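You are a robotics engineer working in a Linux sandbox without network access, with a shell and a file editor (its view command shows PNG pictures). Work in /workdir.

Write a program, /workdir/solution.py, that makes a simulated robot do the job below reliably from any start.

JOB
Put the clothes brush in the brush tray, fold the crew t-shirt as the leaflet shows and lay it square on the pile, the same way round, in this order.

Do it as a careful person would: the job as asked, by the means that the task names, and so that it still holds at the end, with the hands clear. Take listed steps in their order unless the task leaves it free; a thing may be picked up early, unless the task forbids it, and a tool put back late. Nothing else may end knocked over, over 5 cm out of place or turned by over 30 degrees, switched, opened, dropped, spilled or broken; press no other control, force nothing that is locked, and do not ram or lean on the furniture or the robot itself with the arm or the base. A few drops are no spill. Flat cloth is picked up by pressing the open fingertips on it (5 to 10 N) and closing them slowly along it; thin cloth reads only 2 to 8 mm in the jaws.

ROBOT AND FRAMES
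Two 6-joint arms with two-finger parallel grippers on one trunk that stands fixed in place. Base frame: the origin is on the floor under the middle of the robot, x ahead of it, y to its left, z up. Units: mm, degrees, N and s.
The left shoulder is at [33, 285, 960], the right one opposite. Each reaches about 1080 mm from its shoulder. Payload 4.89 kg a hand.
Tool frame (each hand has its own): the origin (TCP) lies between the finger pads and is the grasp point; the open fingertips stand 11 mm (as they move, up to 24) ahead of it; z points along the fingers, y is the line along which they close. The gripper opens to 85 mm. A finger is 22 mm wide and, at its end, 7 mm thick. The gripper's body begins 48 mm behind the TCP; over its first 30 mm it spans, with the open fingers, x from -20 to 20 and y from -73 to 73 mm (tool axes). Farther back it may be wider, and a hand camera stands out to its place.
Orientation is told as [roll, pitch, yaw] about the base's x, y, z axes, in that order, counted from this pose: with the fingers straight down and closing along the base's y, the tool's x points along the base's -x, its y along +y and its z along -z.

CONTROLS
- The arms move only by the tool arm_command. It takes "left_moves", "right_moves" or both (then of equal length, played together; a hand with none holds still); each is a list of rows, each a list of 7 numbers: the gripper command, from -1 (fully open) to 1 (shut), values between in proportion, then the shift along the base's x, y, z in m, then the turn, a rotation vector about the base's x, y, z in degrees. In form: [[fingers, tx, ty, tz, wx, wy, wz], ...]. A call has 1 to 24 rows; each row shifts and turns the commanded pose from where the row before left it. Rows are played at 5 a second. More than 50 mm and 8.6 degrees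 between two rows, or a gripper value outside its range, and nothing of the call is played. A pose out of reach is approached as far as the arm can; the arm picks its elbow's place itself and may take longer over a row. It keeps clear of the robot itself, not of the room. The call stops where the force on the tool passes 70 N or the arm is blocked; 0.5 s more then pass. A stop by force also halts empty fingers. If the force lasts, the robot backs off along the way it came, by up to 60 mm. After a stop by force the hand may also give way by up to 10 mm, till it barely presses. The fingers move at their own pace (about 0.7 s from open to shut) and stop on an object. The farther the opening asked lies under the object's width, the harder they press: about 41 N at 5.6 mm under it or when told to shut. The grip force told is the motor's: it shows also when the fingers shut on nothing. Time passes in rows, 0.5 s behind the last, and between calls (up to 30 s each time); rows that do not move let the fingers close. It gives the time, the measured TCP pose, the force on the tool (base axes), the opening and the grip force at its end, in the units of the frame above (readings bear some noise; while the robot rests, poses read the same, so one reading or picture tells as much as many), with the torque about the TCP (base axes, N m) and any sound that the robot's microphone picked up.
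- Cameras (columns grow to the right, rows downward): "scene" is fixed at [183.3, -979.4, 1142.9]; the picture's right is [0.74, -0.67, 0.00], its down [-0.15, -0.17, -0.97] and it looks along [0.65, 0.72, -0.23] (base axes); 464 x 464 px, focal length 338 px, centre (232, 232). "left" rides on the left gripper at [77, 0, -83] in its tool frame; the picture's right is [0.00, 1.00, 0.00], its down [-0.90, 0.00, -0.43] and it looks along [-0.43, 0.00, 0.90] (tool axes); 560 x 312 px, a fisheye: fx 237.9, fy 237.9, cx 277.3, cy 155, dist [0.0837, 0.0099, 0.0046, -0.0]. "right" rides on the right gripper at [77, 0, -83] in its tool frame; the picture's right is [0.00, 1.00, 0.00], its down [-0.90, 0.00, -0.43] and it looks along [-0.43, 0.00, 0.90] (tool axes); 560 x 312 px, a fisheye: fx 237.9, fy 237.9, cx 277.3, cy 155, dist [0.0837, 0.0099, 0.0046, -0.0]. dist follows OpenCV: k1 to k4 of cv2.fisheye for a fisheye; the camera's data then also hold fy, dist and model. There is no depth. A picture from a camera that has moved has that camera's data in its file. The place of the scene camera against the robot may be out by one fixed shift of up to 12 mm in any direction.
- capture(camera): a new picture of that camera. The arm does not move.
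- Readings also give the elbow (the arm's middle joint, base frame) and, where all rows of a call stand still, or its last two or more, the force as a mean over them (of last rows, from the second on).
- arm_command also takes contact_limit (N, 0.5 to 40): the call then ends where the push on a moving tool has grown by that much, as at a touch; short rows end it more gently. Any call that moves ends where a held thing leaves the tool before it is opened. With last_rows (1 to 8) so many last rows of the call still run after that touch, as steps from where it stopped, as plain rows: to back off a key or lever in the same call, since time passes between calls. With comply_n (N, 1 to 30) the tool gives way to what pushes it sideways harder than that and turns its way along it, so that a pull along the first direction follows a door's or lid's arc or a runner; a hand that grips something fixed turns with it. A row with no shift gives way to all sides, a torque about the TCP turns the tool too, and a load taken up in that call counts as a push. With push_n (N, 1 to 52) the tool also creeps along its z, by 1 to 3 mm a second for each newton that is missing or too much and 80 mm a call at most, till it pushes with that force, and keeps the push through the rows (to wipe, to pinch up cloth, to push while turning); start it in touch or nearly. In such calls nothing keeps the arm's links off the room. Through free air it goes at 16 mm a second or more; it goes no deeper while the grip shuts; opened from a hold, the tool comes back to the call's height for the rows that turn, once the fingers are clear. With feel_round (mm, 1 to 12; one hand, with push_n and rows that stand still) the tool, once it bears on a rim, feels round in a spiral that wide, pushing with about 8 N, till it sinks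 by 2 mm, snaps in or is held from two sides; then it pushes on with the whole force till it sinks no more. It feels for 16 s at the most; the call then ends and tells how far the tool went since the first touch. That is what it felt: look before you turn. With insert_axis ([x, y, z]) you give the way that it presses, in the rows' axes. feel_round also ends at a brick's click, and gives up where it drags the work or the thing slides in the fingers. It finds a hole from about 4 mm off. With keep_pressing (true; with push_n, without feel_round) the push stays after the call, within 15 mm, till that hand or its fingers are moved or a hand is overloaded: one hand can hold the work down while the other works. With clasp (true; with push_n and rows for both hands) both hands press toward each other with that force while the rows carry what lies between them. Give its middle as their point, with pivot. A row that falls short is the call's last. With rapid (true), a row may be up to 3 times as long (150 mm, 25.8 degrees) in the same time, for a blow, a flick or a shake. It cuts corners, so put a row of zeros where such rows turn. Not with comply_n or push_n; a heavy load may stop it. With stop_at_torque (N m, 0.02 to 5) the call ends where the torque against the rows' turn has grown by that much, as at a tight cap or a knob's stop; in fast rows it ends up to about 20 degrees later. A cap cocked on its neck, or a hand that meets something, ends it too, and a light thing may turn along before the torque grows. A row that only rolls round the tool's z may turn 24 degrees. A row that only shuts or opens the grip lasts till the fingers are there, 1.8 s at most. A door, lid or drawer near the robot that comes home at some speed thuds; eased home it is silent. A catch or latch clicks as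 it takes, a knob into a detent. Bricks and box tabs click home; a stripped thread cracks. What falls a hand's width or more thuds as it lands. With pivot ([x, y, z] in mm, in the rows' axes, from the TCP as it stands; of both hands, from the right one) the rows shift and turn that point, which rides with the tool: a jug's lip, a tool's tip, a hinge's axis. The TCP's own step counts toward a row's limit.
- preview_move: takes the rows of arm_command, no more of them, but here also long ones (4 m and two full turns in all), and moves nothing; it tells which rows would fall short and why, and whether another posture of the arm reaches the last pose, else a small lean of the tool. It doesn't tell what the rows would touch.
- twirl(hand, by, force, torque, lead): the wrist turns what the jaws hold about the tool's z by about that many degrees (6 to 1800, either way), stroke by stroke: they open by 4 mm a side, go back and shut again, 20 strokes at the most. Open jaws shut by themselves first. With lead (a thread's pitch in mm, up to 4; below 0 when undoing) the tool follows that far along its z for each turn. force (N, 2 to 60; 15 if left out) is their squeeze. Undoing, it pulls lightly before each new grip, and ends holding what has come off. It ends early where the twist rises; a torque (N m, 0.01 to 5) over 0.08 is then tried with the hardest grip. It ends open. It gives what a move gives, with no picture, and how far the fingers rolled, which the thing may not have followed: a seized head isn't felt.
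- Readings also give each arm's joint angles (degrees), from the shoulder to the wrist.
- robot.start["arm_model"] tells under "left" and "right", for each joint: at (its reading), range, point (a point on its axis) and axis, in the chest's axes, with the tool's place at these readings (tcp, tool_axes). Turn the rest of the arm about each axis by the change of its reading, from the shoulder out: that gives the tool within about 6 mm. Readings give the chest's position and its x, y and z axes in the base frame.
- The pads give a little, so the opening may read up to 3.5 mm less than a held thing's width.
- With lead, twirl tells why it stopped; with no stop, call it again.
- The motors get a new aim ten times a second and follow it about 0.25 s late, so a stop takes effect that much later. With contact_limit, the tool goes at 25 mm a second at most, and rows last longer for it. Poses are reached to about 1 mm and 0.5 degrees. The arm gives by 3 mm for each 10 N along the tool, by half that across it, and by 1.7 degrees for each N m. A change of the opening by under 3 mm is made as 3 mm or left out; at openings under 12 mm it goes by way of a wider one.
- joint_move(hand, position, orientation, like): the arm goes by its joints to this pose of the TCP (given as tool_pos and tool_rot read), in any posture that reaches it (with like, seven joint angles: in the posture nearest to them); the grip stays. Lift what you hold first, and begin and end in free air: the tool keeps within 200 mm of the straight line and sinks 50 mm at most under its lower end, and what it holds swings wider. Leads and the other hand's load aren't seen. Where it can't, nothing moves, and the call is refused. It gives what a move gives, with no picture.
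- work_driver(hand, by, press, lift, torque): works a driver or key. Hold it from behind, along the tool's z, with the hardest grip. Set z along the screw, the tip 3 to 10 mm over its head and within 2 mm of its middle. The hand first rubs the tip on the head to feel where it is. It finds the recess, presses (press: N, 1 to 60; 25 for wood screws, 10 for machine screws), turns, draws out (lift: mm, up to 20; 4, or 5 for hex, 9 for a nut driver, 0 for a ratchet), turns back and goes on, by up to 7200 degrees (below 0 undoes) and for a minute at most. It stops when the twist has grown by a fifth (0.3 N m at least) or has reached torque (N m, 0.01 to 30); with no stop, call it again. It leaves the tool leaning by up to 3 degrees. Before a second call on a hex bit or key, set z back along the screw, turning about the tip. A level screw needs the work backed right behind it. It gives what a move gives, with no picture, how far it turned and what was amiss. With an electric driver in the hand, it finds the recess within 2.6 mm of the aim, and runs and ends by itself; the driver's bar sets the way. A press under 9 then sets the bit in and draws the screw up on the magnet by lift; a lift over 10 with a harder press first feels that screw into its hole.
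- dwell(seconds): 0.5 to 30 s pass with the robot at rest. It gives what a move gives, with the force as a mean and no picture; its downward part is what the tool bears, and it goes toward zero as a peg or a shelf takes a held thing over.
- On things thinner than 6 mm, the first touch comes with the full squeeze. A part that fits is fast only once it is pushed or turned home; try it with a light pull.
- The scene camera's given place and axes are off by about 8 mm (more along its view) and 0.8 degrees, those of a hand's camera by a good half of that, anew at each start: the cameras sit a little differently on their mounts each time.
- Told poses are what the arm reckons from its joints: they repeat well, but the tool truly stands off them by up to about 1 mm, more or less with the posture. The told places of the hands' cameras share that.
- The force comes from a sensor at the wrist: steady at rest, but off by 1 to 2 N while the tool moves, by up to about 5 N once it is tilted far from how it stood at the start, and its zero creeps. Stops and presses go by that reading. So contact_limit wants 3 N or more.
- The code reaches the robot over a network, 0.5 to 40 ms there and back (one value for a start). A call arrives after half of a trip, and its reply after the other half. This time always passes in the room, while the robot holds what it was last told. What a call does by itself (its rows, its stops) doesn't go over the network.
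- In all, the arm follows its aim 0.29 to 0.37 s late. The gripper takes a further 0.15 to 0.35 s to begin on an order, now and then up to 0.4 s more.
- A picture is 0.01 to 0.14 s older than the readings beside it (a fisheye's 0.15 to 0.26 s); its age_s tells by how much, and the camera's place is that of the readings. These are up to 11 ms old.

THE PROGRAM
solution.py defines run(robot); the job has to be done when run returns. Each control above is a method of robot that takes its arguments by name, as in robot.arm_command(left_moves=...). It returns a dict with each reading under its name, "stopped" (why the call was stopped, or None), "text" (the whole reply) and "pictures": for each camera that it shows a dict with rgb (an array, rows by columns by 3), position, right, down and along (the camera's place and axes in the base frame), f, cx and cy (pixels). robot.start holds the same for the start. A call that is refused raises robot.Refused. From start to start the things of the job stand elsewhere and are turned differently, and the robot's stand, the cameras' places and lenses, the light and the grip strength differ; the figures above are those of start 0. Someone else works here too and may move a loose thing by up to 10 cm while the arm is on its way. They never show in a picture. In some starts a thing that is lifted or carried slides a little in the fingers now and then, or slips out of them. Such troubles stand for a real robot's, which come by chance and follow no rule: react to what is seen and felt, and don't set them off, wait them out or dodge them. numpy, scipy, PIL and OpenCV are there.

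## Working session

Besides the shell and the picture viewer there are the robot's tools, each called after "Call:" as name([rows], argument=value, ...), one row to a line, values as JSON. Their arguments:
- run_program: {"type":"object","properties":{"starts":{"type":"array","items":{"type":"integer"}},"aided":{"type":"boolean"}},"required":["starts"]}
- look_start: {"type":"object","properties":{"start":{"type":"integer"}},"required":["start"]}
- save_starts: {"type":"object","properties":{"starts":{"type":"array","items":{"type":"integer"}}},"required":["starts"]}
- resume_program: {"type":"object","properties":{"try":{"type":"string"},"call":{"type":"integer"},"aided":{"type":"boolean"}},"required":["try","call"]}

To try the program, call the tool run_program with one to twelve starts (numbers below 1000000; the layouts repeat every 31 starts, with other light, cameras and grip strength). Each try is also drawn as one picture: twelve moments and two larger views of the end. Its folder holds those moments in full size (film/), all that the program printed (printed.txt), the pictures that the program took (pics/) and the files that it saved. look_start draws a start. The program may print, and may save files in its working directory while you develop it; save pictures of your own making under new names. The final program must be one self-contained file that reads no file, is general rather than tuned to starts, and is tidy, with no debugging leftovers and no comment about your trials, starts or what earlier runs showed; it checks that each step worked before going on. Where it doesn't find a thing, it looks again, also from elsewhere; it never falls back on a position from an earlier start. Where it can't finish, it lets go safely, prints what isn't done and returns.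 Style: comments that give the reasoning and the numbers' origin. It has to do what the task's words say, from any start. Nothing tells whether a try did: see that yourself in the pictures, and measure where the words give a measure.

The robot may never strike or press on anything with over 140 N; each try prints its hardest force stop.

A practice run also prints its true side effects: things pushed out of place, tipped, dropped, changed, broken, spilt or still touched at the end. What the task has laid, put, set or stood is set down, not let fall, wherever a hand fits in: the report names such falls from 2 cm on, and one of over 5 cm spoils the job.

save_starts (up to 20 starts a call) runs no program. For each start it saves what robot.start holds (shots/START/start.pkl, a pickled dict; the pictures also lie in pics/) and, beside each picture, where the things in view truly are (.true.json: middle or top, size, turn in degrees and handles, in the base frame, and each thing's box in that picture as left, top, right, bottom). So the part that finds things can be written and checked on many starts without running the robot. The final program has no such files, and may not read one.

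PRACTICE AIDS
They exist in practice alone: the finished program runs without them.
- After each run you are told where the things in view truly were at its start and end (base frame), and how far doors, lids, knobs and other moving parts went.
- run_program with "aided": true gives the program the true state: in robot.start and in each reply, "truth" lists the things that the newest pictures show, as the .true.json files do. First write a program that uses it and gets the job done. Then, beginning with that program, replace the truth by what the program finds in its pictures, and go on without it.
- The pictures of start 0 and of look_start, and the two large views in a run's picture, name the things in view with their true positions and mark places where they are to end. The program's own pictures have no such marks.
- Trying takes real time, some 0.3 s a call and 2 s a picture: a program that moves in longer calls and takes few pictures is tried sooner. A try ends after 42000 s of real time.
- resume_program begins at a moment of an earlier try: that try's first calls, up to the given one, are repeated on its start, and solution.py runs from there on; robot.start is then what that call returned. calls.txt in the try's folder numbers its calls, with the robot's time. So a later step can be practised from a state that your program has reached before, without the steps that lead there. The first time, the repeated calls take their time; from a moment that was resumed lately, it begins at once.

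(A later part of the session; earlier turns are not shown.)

```bash
cd /workdir; cat mock3.py; cat dv.py; head -c 1500 runs/026_start1209/calls.txt; echo; ls runs/026_start1209/pics | head -20; cat runs/026_start1209/printed.txt | head; python --version
```

```text
import sys
args=sys.argv[1:];sys.argv=sys.argv[:1]
exec(open('mock.py').read())
for n in map(int,args):
    d=f'/tmp/mock/x_start{n}';os.makedirs(d,exist_ok=True);os.chdir(d);print('== start',n)
    if os.path.exists('log.txt'): os.remove('log.txt')
    G={};exec(compile(open('/workdir/solution.py').read(),'/workdir/solution.py','exec'),G)
    r=M(n);G['run'](r,0);print('  t',r.l['t'])
# dev loader: solution's functions + run pictures
import glob,json,re,sys,ast
exec(open('/workdir/core.py').read()+open('/workdir/arms.py').read()+open('/workdir/find.py').read())
np.set_printoptions(precision=1, suppress=True, linewidth=200)
def load(f,mount=None):
    d=json.load(open(f[:-4]+'.json'));d['rgb']=cv2.imread(f)[...,::-1].copy()
    p=Picture(d)
    return p if mount is None else p.remounted(mount)
class Run:
    def __init__(s,run,n):
        s.dir=f'/workdir/runs/{run}_start{n}';s.log=open(s.dir+'/log.txt').read()
        m=re.search(r'mount (\[.*?\]) (\[.*?\])',s.log);s.mount={'left':np.array(eval(m[1])),'right':np.array(eval(m[2]))}
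        s.files=sorted(glob.glob(s.dir+'/pics/*.png'))
    def pic(s,f,raw=False): return load(f,None if raw else s.mount['left' if 'left' in f else 'right'])
    def truths(s,name): return [t for t in (ast.literal_eval(l.strip()[6:]) for l in s.log.split('\n') if l.strip().startswith('truth')) if t['name']==name]
    def pile(s):
        t=max(s.truths('folded crew t-shirt')[:2],key=lambda t:t['centre'][2]);a=t['yaw']+90
        return Frame(*(vec(*t['centre'][:2])+heading(a)*181),a)
1 3.1 s arm_command
2 3.1 s capture
3 3.1 s capture
4 6.4 s arm_command
5 6.4 s capture
6 6.4 s capture
7 8.3 s arm_command
8 8.3 s capture
9 8.3 s capture
10 10.1 s arm_command
11 10.1 s capture
12 10.2 s capture
13 11.4 s arm_command
14 11.4 s capture
15 11.5 s capture
16 12.7 s arm_command
17 12.7 s capture
18 12.7 s capture
19 14.9 s arm_command
20 17.3 s arm_command
21 17.3 s capture
22 18.7 s arm_command
23 20.7 s arm_command
24 22.6 s arm_command
25 23.6 s arm_command
26 27.5 s arm_command
27 29.9 s arm_command
28 32.9 s arm_command
29 35.0 s arm_command
30 37.0 s arm_command
31 40.5 s arm_command
32 40.5 s capture
33 40.5 s capture
34 44.1 s arm_command
35 46.7 s arm_command
36 46.7 s capture
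37 48.1 s arm_command
38 50.1 s arm_command
39 52.2 s arm_command
40 53.5 s arm_command
41 54.9 s arm_command
42 54.9 s capture
43 58.7 s arm_command
44 61.4 s arm_command
45 62.6 s arm_command
46 64.5 s arm_command
47 67.3 s arm_command
48 67.3 s capture
49 69.2 s arm_command
50 70.8 s arm_command
51 72.0 s arm_command
52 75.5 s arm_command
53 77.1 s arm_command
54 80.2 s arm_command
55 80.2 s capture
56 83.1 s arm_command
57 83.1 s capture
58 83.1 s capture
59 85.4 s arm_command
60 85.5 s capture
61 87.5 s arm_command
62 87.5 s capture
63 87.6 s capture
64 90.3 s arm_command
65 90.3 s capture
66 90.3 s capture
67 92.9 s arm_command
68 92.9 s capture
69 94.9 s arm_command
70 95.7 s arm_command
71 95.7 s capture
72 95.8 s capture
73 97.2 s arm_command
74 98.3 s arm_command
75 98.
000_left.json
000_left.png
000_right.json
000_right.png
000_scene.json
000_scene.png
002_left.json
002_left.png
003_right.json
003_right.png
006_left.json
006_left.png
007_right.json
007_right.png
009_left.json
009_left.png
010_right.json
010_right.png
012_left.json
012_left.png
Python 3.13.15
```

```bash
cd /workdir; cut -c1-220 runs/026_start1209/log.txt | grep -v truth | sed -n 1,140p | cut -c1-170 | head -130
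```

```text
{'sweep': 0, 'slant': 60, 'cuff': -66, 'toe': 4}
mount [-0.12, 0.1, 0.17, 3.16, 5.87, -7.44] [-0.55, -0.16, -0.08, -1.78, 0.25, -4.81] table 600.0 646.0
brush [ 819.6 -482.2  812. ] 12.094757080078125
brush grip t=22.6 real=95 l:[ 560.3  559.8 1079.9] F[-0.2, -0.1, -0.5] gap 85.0/0.0 r:[ 820.  -484.3  787.8] F[0.0, -0.3, 0.2] gap 42.0/19.6 
   !off [27. 24. 21. 18. 15. 11.  8.  5.  2.  1.  4.  7. 11. 14.] stopped in row 12 (right hand): the force on the tool changed by as much as was asked; the commanded pos
brush down t=32.9 real=137 l:[ 560.3  559.9 1080. ] F[0.1, -0.2, -0.1] gap 85.0/0.1 r:[692.9 185.9 748.7] F[0.3, -0.1, 0.2] gap 42.0/19.5 stopped in row 12 (right hand): 
brush [690.4 183.9 775. ] 0.0
brush grip t=52.2 real=200 l:[692.2 185.1 750.9] F[-1.0, -0.3, 1.5] gap 42.0/20.1 r:[ 560.5 -620.3 1078.9] F[0.1, -0.2, 0.1] gap 84.7/0.1 
tray [725.8 351.8] 97.76516628265381
   !off [25. 22. 18. 15. 12.  9.  6.  3.  1.  4.  7. 10. 13. 16.] stopped in row 11 (left hand): the force on the tool changed by as much as was asked; the commanded pose
brush down t=61.4 real=239 l:[727.7 342.  755.2] F[-0.2, -0.2, 0.6] gap 42.0/18.8 r:[ 560.4 -620.4 1078.9] F[-0.2, -0.4, -0.1] gap 84.7/0.1 stopped in row 11 (left hand):
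tray [724.7 345.8] 97.76516628265381 [191.8 103.7] brush (array([726.6, 339.1, 775. ]), -82.40535640716553)
tray grip t=72.0 real=292 l:[712.4 435.5 749.9] F[-0.4, 0.3, 0.2] gap 2.8/15.2 r:[ 560.5 -620.5 1078.8] F[-0.1, 0.2, 0.1] gap 84.7/0.1 
tray [712. 596.] 180.0 [190.  95.] brush (array([720. , 591.6, 775. ]), -4.9697418212890625)
  fit_pile [1010.1 -493.3    0.3  141.8  142.  -140.7 -143.   367.4  363.8] 0.93
  fit_pile [1013.4 -492.7    1.1  140.8  138.8 -140.2 -138.8  366.5  361.5] 0.95
pile [ 832.4 -496.3] 1.136094102317692
necks [(array([1051.1,   56.8]), np.float64(1.1)), (array([1052.3,   59.2]), np.float64(1.4))]
cuff [-313.3  236.9]
  rim left [5.3 7.5 5.5]
  press t=94.9 real=552 l:[816.8 356.7 741.4] F[0.1, -0.1, 1.1] gap 40.2/0.3 r:[941.1 -85.9 767.7] F[1.2, 0.3, 0.9] gap 40.2/0.1 
  press t=95.7 real=606 l:[817.1 356.7 740.8] F[-1.0, 0.1, 5.1] gap 40.2/0.6 r:[941.  -85.9 767.8] F[1.1, 0.2, 0.9] gap 40.2/0.0 
  shut t=97.2 real=706 l:[818.1 356.5 743.2] F[1.0, -1.6, 6.3] gap 3.1/20.2 r:[941.  -85.8 768.9] F[0.6, 0.4, 0.5] gap 2.8/19.8 
  pinched t=98.3 real=768 l:[817.3 356.6 754.2] F[0.1, -0.1, -0.5] gap 3.1/19.5 r:[940.6 -85.7 782.9] F[0.7, 0.0, 0.6] gap 2.8/19.9 
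up t=103.0 real=962 l:[ 600.   288.9 1314.1] F[-0.3, -0.2, -1.1] gap 3.1/19.7 r:[ 598.2 -158.9 1179.9] F[-0.5, 0.0, -0.5] gap 2.8/19.8 
hang t=104.9 real=1023 l:[ 450.8  334.3 1312.6] F[-0.2, -1.3, -1.1] gap 3.1/20.0 r:[ 449.3 -178.7 1179.4] F[0.3, 0.8, -0.7] gap 2.8/19.6 
edge t=109.4 real=1189 l:[774.5 333.2 781.8] F[-1.8, -0.7, -0.4] gap 3.1/19.2 r:[ 639.5 -178.6  781.6] F[-0.8, 0.6, -0.1] gap 2.8/19.4 
far t=112.3 real=1315 l:[1089.7  334.2  760.1] F[-2.2, -0.8, 0.1] gap 3.1/20.0 r:[ 954.7 -178.8  758.9] F[0.1, 0.6, 0.4] gap 2.8/20.6 
  before letting go t=112.3 real=1315 l:[1089.7  334.2  760.1] F[-2.2, -0.8, 0.1] gap 3.1/20.0 r:[ 954.7 -178.8  758.9] F[0.1, 0.6, 0.4] gap 2.8/20.6 
  guess [768. 486.  90. 240. 245. 680.]
  FIT   [737.9 469.   91.7 248.2 246.7 681.2] seen 0.66 good 0.66
  measured t=117.2 real=1516 l:[1089.5  334.2  760.1] F[-2.0, -0.6, 0.7] gap 3.1/19.5 r:[ 713.2   50.6 1158.5] F[0.0, -0.6, 0.5] gap 84.7/0.1 
== fold_far_side
  T at [348.  146.2]
  rim right [-0.9  0.9  2.6]
  press t=122.4 real=1716 l:[1089.5  334.2  760.2] F[-2.3, -0.6, 0.4] gap 3.1/19.9 r:[ 990.6 -185.1  744.7] F[0.1, 0.5, 1.6] gap 39.9/0.1 
  press t=123.3 real=1750 l:[1089.4  334.2  760.3] F[-2.3, -0.5, 0.5] gap 3.1/19.2 r:[ 991.  -185.1  744.3] F[-0.2, 0.4, 5.0] gap 40.2/0.4 
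  shut t=124.8 real=1815 l:[1089.4  334.2  760.3] F[-2.1, -0.6, 0.4] gap 3.1/19.9 r:[ 990.5 -185.1  745.6] F[0.4, 0.6, 4.5] gap 5.2/2.4 
  pinched t=126.5 real=1895 l:[1089.5  334.2  760.1] F[-2.0, -0.4, 0.2] gap 3.1/19.9 r:[ 989.8 -184.9  756.9] F[0.1, 0.2, 0.0] gap 3.1/20.0 
  before letting go t=130.0 real=2061 l:[675.4 328.8 764.8] F[-0.7, -0.3, -0.1] gap 3.1/19.8 r:[ 835.1 -179.5  764.6] F[1.0, 0.3, 1.0] gap 2.8/19.4 
  guess [ 737.9  469.    91.7  142.   142.  -239.   681.2    8.     0. ]
  FIT   [ 730.9  464.9   91.   150.5  132.3 -239.   685.1    8.     0. ] seen 0.54 good 0.53
  measured t=137.2 real=2199 l:[ 689.8  409.6 1195.3] F[-0.6, -0.4, -0.3] gap 85.0/0.0 r:[ 689.8 -131.1 1194.2] F[0.3, 0.0, 0.5] gap 84.7/0.1 
== push_far
  goal [1022.3  489.3] 76.5
  press t=141.8 real=2231 l:[812.5 372.3 750.1] F[-1.6, -0.1, 2.3] gap 30.4/0.2 r:[ 844.5 -168.3  746.9] F[0.5, 0.4, 3.4] gap 30.4/0.2 
  press t=142.7 real=2264 l:[812.5 372.2 749.6] F[-1.5, 0.0, 4.8] gap 30.4/0.3 r:[ 844.7 -168.4  746.6] F[-0.1, 0.0, 4.7] gap 30.4/0.6 
  slid t=146.0 real=2429 l:[1078.1  378.9  749.5] F[-2.8, -0.8, 4.0] gap 30.8/0.8 r:[ 973.2 -152.8  746.4] F[-1.0, 0.3, 4.4] gap 30.4/0.0 
  guess [1022.3  489.3   76.5  150.5  132.3 -239.   685.1    8.     0. ]
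  FIT   [1012.7  489.1   77.8  151.7  123.1 -228.8  690.3   14.1    8.3] seen 0.95 good 0.89
  measured t=150.3 real=2471 l:[ 689.3  432.2 1195.3] F[-0.5, -0.8, -0.5] gap 85.0/0.0 r:[ 690.1  -94.5 1194.7] F[-0.2, 0.7, 0.0] gap 85.0/0.0 
== fold_near_side
  rim [610.  411.2] deep 38.007562959791585
  rim [ 647.  -119.6] deep 30
  near -136.20542607787334 -164.75159620875644
  rim right [0.7 0.8 1.1]
  press t=155.7 real=2504 l:[626.3 409.1 740.9] F[-0.9, -0.6, 2.6] gap 40.2/0.5 r:[ 655.9 -121.5  740.4] F[-1.2, -0.5, 4.3] gap 40.9/0.5 
  press t=156.6 real=2538 l:[626.2 409.1 740.7] F[-1.0, -0.4, 5.0] gap 40.2/0.3 r:[ 655.8 -121.5  740.5] F[-0.5, -0.2, 3.2] gap 40.9/0.3 
  press t=157.4 real=2575 l:[626.2 409.1 740.7] F[-0.8, -0.1, 4.7] gap 40.2/0.4 r:[ 655.9 -121.4  740.4] F[-1.5, -1.1, 7.1] gap 40.9/1.1 
  shut t=158.9 real=2656 l:[627.4 408.9 743. ] F[1.4, -1.0, 7.5] gap 2.4/19.6 r:[ 657.4 -121.5  743.1] F[1.7, -0.3, 7.9] gap 3.5/19.9 
  pinched t=160.0 real=2721 l:[626.6 408.4 754.1] F[-0.3, -1.0, 0.0] gap 2.4/20.0 r:[ 655.8 -121.9  753.1] F[0.0, -0.2, 0.0] gap 3.5/20.0 
  before letting go t=163.5 real=2902 l:[1018.5  306.5  765.5] F[-0.6, -0.4, 0.5] gap 2.4/19.5 r:[ 731.8 -140.9  764.3] F[-0.6, 0.1, -0.7] gap 3.5/19.8 
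  guess [1012.7  489.1   77.8  151.7  123.1 -136.2 -164.8  690.3  690.3]
  FIT   [ 997.2  487.7   77.7  153.   123.9 -129.3 -162.3  682.5  691.6] seen 0.99 good 0.97
  measured t=169.6 real=3052 l:[ 689.2  431.6 1193.2] F[-0.8, -1.0, 0.1] gap 85.0/0.1 r:[ 690.6  -97.4 1193.6] F[-0.2, 0.4, 0.5] gap 85.0/0.1 
== draw_near
  press t=174.5 real=3130 l:[873.6 428.8 745.5] F[-1.1, -0.6, 5.0] gap 30.1/0.4 r:[ 723.2 -114.2  744.8] F[-0.2, -0.5, 7.3] gap 30.4/0.0 
  slid t=177.5 real=3477 l:[642.9 435.6 745. ] F[2.2, -0.4, 5.8] gap 30.1/0.1 r:[ 637.6 -128.6  745. ] F[2.5, 0.5, 6.1] gap 30.4/0.5 
  guess [ 745.3  524.    92.7  153.   123.9 -129.3 -162.3  682.5  691.6]
  FIT   [ 747.3  526.9   92.8  153.1  127.1 -131.3 -162.6  685.5  694.3] seen 0.99 good 0.98
  measured t=181.3 real=3590 l:[ 689.6  464.9 1193.2] F[-0.6, -0.3, 0.3] gap 84.7/0.1 r:[ 690.2  -75.8 1193.5] F[0.4, 0.1, 0.1] gap 84.7/0.0 
== fold_hem
  lean 32 38
  rim left [0.8 0.7 0.4]
  rim right [-2.7 -3.  -3. ]
  press t=187.8 real=3667 l:[ 882.  -143.8  748.7] F[-1.9, -0.3, 0.6] gap 30.1/0.1 r:[ 642.4 -161.3  749.4] F[-0.2, 0.6, 5.4] gap 30.1/0.5 
  press t=188.6 real=3736 l:[ 882.  -144.   748.3] F[-2.9, 0.5, 4.7] gap 29.7/0.0 r:[ 642.4 -161.3  749.3] F[-0.3, 0.1, 7.7] gap 30.1/0.0 
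  shut t=190.1 real=3871 l:[ 882.1 -143.4  750.1] F[-2.0, 0.8, 5.7] gap 3.5/19.7 r:[ 642.6 -160.8  751.2] F[1.5, 2.9, 8.2] gap 3.8/19.8 
  pinched t=191.2 real=3969 l:[ 881.5 -143.4  760.3] F[-1.8, -0.2, 0.1] gap 3.5/19.8 r:[ 642.3 -162.1  761.3] F[1.1, 1.1, 1.4] gap 3.5/19.6 
  held {'left': array([102.4, 662.2]), 'right': array([-139.4,  667.4])} free 300.77649394053435 slide 43.30456666136217
apex t=195.9 real=4371 l:[ 883.   125.5 1034.9] F[-2.1, -0.5, -0.3] gap 3.5/19.9 r:[ 641.7  113.6 1033.6] F[1.0, 0.2, 1.1] gap 3.5/20.0 
  collar [749.4 483.6] 92.81685226216611 [747.  500.7  93.9] 0.81
  before letting go t=203.4 real=4955 l:[881.2 445.2 772.3] F[-0.9, -0.9, 0.5] gap 3.5/20.0 r:[640.2 432.  770. ] F[1.4, 0.1, 1.6] gap 3.5/20.0 
  guess [ 747.   500.7   93.9  153.1  140.1 -131.3 -146.9  360.   360. ]
  FIT   [ 743.4  505.    94.6  153.1  153.8 -132.1 -149.1  363.1  357. ] seen 0.99 good 0.98
  measured t=211.2 real=5168 l:[ 689.2  442.4 1194.8] F[-0.5, -0.2, -0.2] gap 84.7/0.1 r:[ 690.4  -98.2 1191.9] F[0.2, 0.1, 0.3] gap 85.0/0.1 
== bring_pile
goal [797.  -69.2]
  fit_pile [1012.4 -494.8    1.1  140.2  138.3 -139.5 -138.3  364.6  360.3] 0.95
pile [ 831.4 -498.4] 1.1442286727934297
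  stroke side 90 slant 0.03 aside 7 way [-34.5 428.6] spin 3.9
  pushed t=224.6 real=5221 l:[ 559.6  561.6 1079. ] F[-0.7, 0.0, -0.4] gap 84.7/0.0 r:[ 807.3 -216.7  730.3] F[-0.2, -4.1, 3.1] gap 85.0/0.0 
  fit_pile [ 971.2  -49.     7.1  140.7  137.3 -140.3 -137.4  364.9  365.3] 0.81
pile [791.6 -71.5] 7.136164219232537
== turn_over
  lean 0 22
  rim left [-6.9 -6.8 -6.7]
  rim right [-4.7 -5.3 -5.4]
  press t=234.7 real=5311 l:[860.8 169.4 745. ] F[-0.6, 0.5, 2.6] gap 40.2/0.5 r:[688.6 157.7 747.5] F[-1.8, -1.6, 10.2] gap 40.9/1.1 
  press t=235.5 real=5388 l:[861.1 169.4 744.2] F[-1.0, 0.6, 4.6] gap 40.2/1.0 r:[688.6 157.6 747.4] F[-0.9, -1.4, 8.0] gap 40.2/1.7 
  shut t=237.1 real=5548 l:[861.6 170.1 748.3] F[-1.1, 2.1, 9.3] gap 7.7/20.3 r:[689.  159.2 751.9] F[0.2, 0.7, 10.7] gap 8.0/20.1 
  pinched t=238.3 real=5671 l:[860.8 169.2 757. ] F[-0.3, 0.1, -0.3] gap 7.7/19.8 r:[688.7 158.  759.5] F[0.9, 0.9, 0.8] gap 6.6/19.6 
  held {'left': array([ 87.4, 324.1]), 'right': array([-87.7, 324. ])}
over the pile t=244.1 real=6184 l:[ 968.3   51.5 1148.8] F[-2.2, -0.6, -0.1] gap 6.6/20.0 r:[ 994.9 -123.2 1143.3] F[0.7, 0.9, 0.2] gap 6.3/19.7 
  before letting go t=248.5 real=6557 l:[601.6  -1.2 794.3] F[-1.5, -0.2, 1.4] gap 6.6/20.4 r:[ 629.1 -176.2  791.1] F[2.9, 0.8, 3.6] gap 6.6/19.8 
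  fit_stack [ 965.   -36.6    8.9  155.9  148.2 -154.2 -146.1  366.1  365.6] 0.79
print [786.2 -60. ] 7.636164219232537 match 0.85
  print at [-12.   4.] 0.5
  measured t=261.0 real=6744 l:[ 560.2  561.2 1080.1] F[0.4, -0.3, 0.1] gap 85.0/0.0 r:[ 736.7  -86.9 1110.4] F[-0.3, -0.1, -0.5] gap 84.7/0.0 
inspected 268.5
== return_pile
  stroke side -90 slant 0.02 aside 0 way [  39.8 -426. ] spin -6.0
  pushed t=277.1 real=7080 l:[ 559.8  561.1 1079.8] F[-0.2, -0.2, 0.3] gap 85.0/0.0 r:[ 823.5 -351.5  730.5] F[0.5, 3.5, 1.0] gap 85.0/0.7 
  fit_stack [1013.  -484.6    3.9  156.2  146.9 -153.6 -145.8  370.   376.7] 0.99
print [ 831.  -492.2] 2.64422867279343 match 0.85
pile [ 835.4 -504.1] 2.14422867279343 home [ 831.4 -498.4] 1.1442286727934297
returned t=281.6 real=7138 l:[ 559.8  561.  1079.9] F[-0.5, 0.0, -0.2] gap 85.0/0.0 r:[ 805.7 -500.9 1110.9] F[-0.9, 0.4, -0.4] gap 84.7/0.1 
tray [712. 596.] 180.0 [190.  95.] brush (array([719.4, 591. , 775. ]), -4.763648986816406)
tray grip t=290.9 real=7165 l:[620.9 598.3 750.4] F[-0.2, -0.1, 0.4] gap 2.8/15.5 r:[ 805.6 -501.2 1111. ] F[-1.1, 0.0, 0.3] gap 84.7/0.0 
tray [721.  346.7] 97.59464359283447 [191.  102.3] brush (array([724.5, 328.6, 775. ]), -81.86989784240723)
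```

```bash
cd /workdir; cat mock.py; cut -c1-200 runs/026_start1500/log.txt | grep -v truth | sed -n 1,22p; grep -h "pinched" runs/026_start*/log.txt | sed -E 's/.*l:.*gap ([0-9.]+)\/.*r:.*gap ([0-9.]+)\/.*/\1,\2/' | tr '\n' ' '; echo; grep -h -E "^(up|hang|edge|far|apex|over the|  before)" runs/026_start*/log.txt | sed -E 's/.*l:.*gap ([0-9.]+)\/.*r:.*gap ([0-9.]+)\/.*/\1,\2/' | tr '\n' ' '
```

```text
import sys,os,pickle,json,runpy,numpy as np
from oldlib import *
class Refused(Exception):pass
class M:
    Refused=Refused
    def __init__(s,n):
        s.start=pickle.load(open(f'/workdir/shots/{n%31}/start.pkl','rb'));T={}
        for c in('scene','left','right'):
            for t in json.load(open(f'/workdir/shots/{n%31}/pics/000_{c}.true.json'))['things']:T[t['name']]=t
        T.setdefault('folded crew t-shirt',dict(name='folded crew t-shirt',centre=[T['clothes brush']['centre'][0]+15,T['clothes brush']['centre'][1]-5,770],yaw=-90));s.start['truth']=list(T.values());s.l=dict(s.start);s.l['text']=''
    def capture(s,camera): return dict(truth=s.start['truth'],pictures={camera:s.start['pictures'][camera]})
    def dwell(s,seconds): s.l['t']+=seconds;return dict(s.l)
    def arm_command(s,**k):
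        n=0
        for h in HANDS:
            rows=k.get(h+'_moves')
            if rows is None: continue
            assert 1<=len(rows)<=24 and n in(0,len(rows));n=len(rows)
            p=np.array(s.l[h+'_tool_pos'],float);R=rpy(*s.l[h+'_tool_rot']);m=3 if k.get('rapid') else 1
            for r in rows:
                r=np.array(r,float);assert r.shape==(7,) and abs(r[0])<=1 and np.linalg.norm(r[1:4])<=.05*m and np.linalg.norm(r[4:])<=8.6*m,r
                p=p+r[1:4]*1000;R=Rot.from_rotvec(r[4:],degrees=True).as_matrix()@R
                Y=(2*np.degrees(np.arctan2(*Rot.from_matrix(R@np.diag([-1.,1,-1])).as_quat()[2:]))-np.degrees(np.arctan2(*(p-BASE[h])[1::-1]))+180)%360-180
                if abs(Y)>158: print('!!ROLL',h,p.round(),round(Y))
                if stretch(h,p,R)>812: print('!!REACH',h,p.round(),round(stretch(h,p,R)))
            s.l[h+'_tool_pos']=p.round(1).tolist();s.l[h+'_tool_rot']=to_rpy(R).round(1).tolist();s.l[h+'_finger_gap']=max(2.3,round((1-r[0])*42.5,1))
        s.l['t']=round(s.l['t']+n*.2+.5,1);return dict(s.l)
for n in map(int,sys.argv[1:]):
    d=f'/tmp/mock/x_start{n}';os.makedirs(d,exist_ok=True);os.chdir(d);print('== start',n)
    runpy.run_path('/workdir/solution.py')['run'](M(n))
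{'sweep': 45, 'slant': 60, 'cuff': -54, 'toe': 4}
mount [0.15, -0.05, -0.02, -3.21, 2.84, -13.38] [-0.25, -0.33, 0.02, -0.7, 0.08, -1.78] table 602.0 744.0
brush [ 833.8 -390.1  812. ] 20.85445785522461
brush grip t=23.2 real=102 l:[ 561.1  560.6 1080. ] F[0.4, -0.2, 0.0] gap 85.1/0.1 r:[ 832.6 -390.4  788. ] F[-0.3, 0.0, 1.0] gap 41.6/40.7 
   !off [27.  1.] stopped in row 2 (right hand): the held thing left the tool; the commanded pose is now the measured one [832.6, -390.6, 863.6] -0.0, -0.0, 960.1] chest axes: [[1.0, 0.0, 0.0001], [0.
brush down t=27.0 real=119 l:[ 560.9  560.8 1080. ] F[-0.1, -0.2, -0.1] gap 85.1/0.1 r:[ 708.2 -206.3  778.5] F[-0.7, 0.8, 0.3] gap 0.0/33.0 
brush [ 832.4 -386.6  812. ] 21.801410675048828
brush grip t=43.4 real=177 l:[ 560.9  560.5 1079.3] F[0.1, -0.7, 0.1] gap 85.1/0.2 r:[ 832.1 -388.2  788. ] F[0.6, 0.3, 2.2] gap 41.9/40.2 
   !off [27. 24. 20. 17. 14. 11.  8.  5.  2.  2.  5.  8. 11. 14.] stopped in row 12 (right hand): the force on the tool changed by as much as was asked; the commanded pose now lies on the row's line, 
brush down t=49.9 real=206 l:[ 560.9  560.5 1079.3] F[-0.1, -0.1, 0.2] gap 85.1/0.0 r:[ 708.5 -206.5  749.1] F[-0.4, -0.3, 0.6] gap 41.9/40.4 stopped in row 12 (right hand): the force on the tool chan
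brush [ 707.8 -211.6  775. ] 0.0
brush grip t=68.7 real=270 l:[ 705.9 -208.   750.1] F[0.3, 0.0, 0.0] gap 41.9/40.7 r:[ 560.  -620.3 1079.5] F[0.0, -0.1, 0.1] gap 85.1/0.1 
tray [721.3 433.8] 81.02737426757812
   !off [26. 22. 19. 16. 13. 10.  7.  4.  1.  3.  6.  9. 12. 15.] stopped in row 11 (left hand): the force on the tool changed by as much as was asked; the commanded pose now lies on the row's line, a
brush down t=80.5 real=321 l:[720.4 424.8 754.3] F[-0.1, 0.0, 1.2] gap 41.9/40.2 r:[ 559.9 -620.4 1079.5] F[-0.6, -0.2, -0.7] gap 85.1/0.1 stopped in row 11 (left hand): the force on the tool changed 
tray [721.2 432.1] 81.11934661865234 [186.5  99.8] brush (array([718.9, 420. , 775. ]), 81.02737426757812)
tray grip t=92.2 real=359 l:[734.7 520.3 749.8] F[0.3, -0.1, 1.1] gap 2.9/36.1 r:[ 559.9 -620.5 1079.5] F[0.2, 0.7, -0.6] gap 85.1/0.1 
tray [714. 692.] 180.0 [186.  95.] brush (array([727. , 687.1, 775. ]), -3.012786865234375)
  fit_pile [1024.6 -371.5    9.5  141.5  140.9 -140.2 -141.9  367.2  363.3] 0.94
  fit_pile [1026.1 -369.3   10.2  140.7  138.5 -139.9 -138.6  365.4  360.6] 0.95
pile [ 848.  -401.5] 10.247049683218883
necks [(array([1050.3,  158.3]), np.float64(1.3)), (array([1051.3,  161.5]), np.float64(1.8))]
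3.1,2.8 3.1,3.1 2.4,3.5 3.5,3.5 7.7,6.6 3.2,2.8 3.2,2.4 4.3,3.2 3.6,2.8 6.4,5.6 4.1,2.8 4.1,4.8 3.2,2.4 2.4,3.2 6.4,6.0 3.7,2.7 4.1,4.4 4.4,3.7 2.7,3.7 6.5,4.1 4.0,2.7 4.0,3.1 3.1,3.1 2.7,2.7 6.3,5.7 4.0,2.4 4.0,2.9 2.9,2.4 2.9,2.9 7.3,5.9 3.5,2.7 3.5,2.3 2.3,2.3 3.1,3.1 6.6,4.7 3.9,2.9 3.9,3.9 3.6,3.1 2.9,3.6 7.3,6.8 3.2,2.9 2.9,2.0 4.0,3.2 2.9,3.2 6.5,5.6 4.0,2.9 4.0,2.0 4.4,2.3 3.2,3.2 6.4,6.4 4.0,2.8 4.0,3.2 3.6,2.4 2.4,3.2 6.8,7.6 
3.1,2.8 3.1,2.8 3.1,2.8 3.1,2.8 3.1,2.8 3.1,2.8 2.4,3.5 3.5,3.5 3.5,3.5 6.6,6.3 6.6,6.6 3.2,2.8 3.2,2.8 3.2,2.8 3.2,2.8 3.2,2.8 3.2,2.4 4.3,3.2 3.6,2.8 3.6,2.8 6.0,5.2 6.0,5.2 4.1,2.4 4.1,2.4 4.1,2.4 4.1,2.4 4.1,2.4 3.6,4.3 3.2,2.4 2.4,3.2 2.4,3.2 5.6,5.6 5.6,6.0 3.7,2.7 3.7,2.7 4.1,2.7 4.1,2.7 4.1,2.7 3.7,4.1 4.4,3.7 2.7,3.7 2.4,3.1 6.1,4.1 6.5,4.1 4.0,2.7 4.0,2.7 4.0,2.7 4.0,2.7 4.0,2.7 3.6,2.7 3.1,3.1 2.7,2.7 2.3,2.7 5.7,5.2 5.7,5.2 4.0,2.4 3.5,2.4 4.0,2.4 4.0,2.4 4.0,2.4 3.5,2.4 2.9,2.4 2.9,2.9 2.9,2.9 6.4,5.5 6.4,5.5 3.5,2.7 3.5,2.7 3.9,2.7 3.5,2.7 3.5,2.7 3.5,2.3 2.3,2.3 3.1,3.1 3.1,3.1 5.9,4.3 6.2,4.3 3.9,2.9 3.9,2.9 4.4,2.9 3.9,2.9 3.9,2.9 3.9,3.6 3.6,3.1 2.9,3.6 2.9,3.1 6.8,6.0 6.8,6.0 2.9,2.9 2.9,2.9 2.9,2.9 2.9,2.9 2.9,2.9 2.9,2.0 4.0,3.2 2.9,3.2 2.9,3.2 5.9,5.2 5.9,5.6 4.0,2.9 4.0,2.9 4.0,2.9 4.0,2.9 4.0,2.9 3.6,1.6 4.4,2.3 3.2,3.2 2.9,2.9 6.0,6.0 6.0,6.0 4.0,2.8 4.0,2.8 4.0,2.8 4.0,2.8 4.0,2.8 3.6,3.2 4.0,2.4 2.4,3.2 2.4,3.2 6.0,6.8 6.4,7.2 
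```

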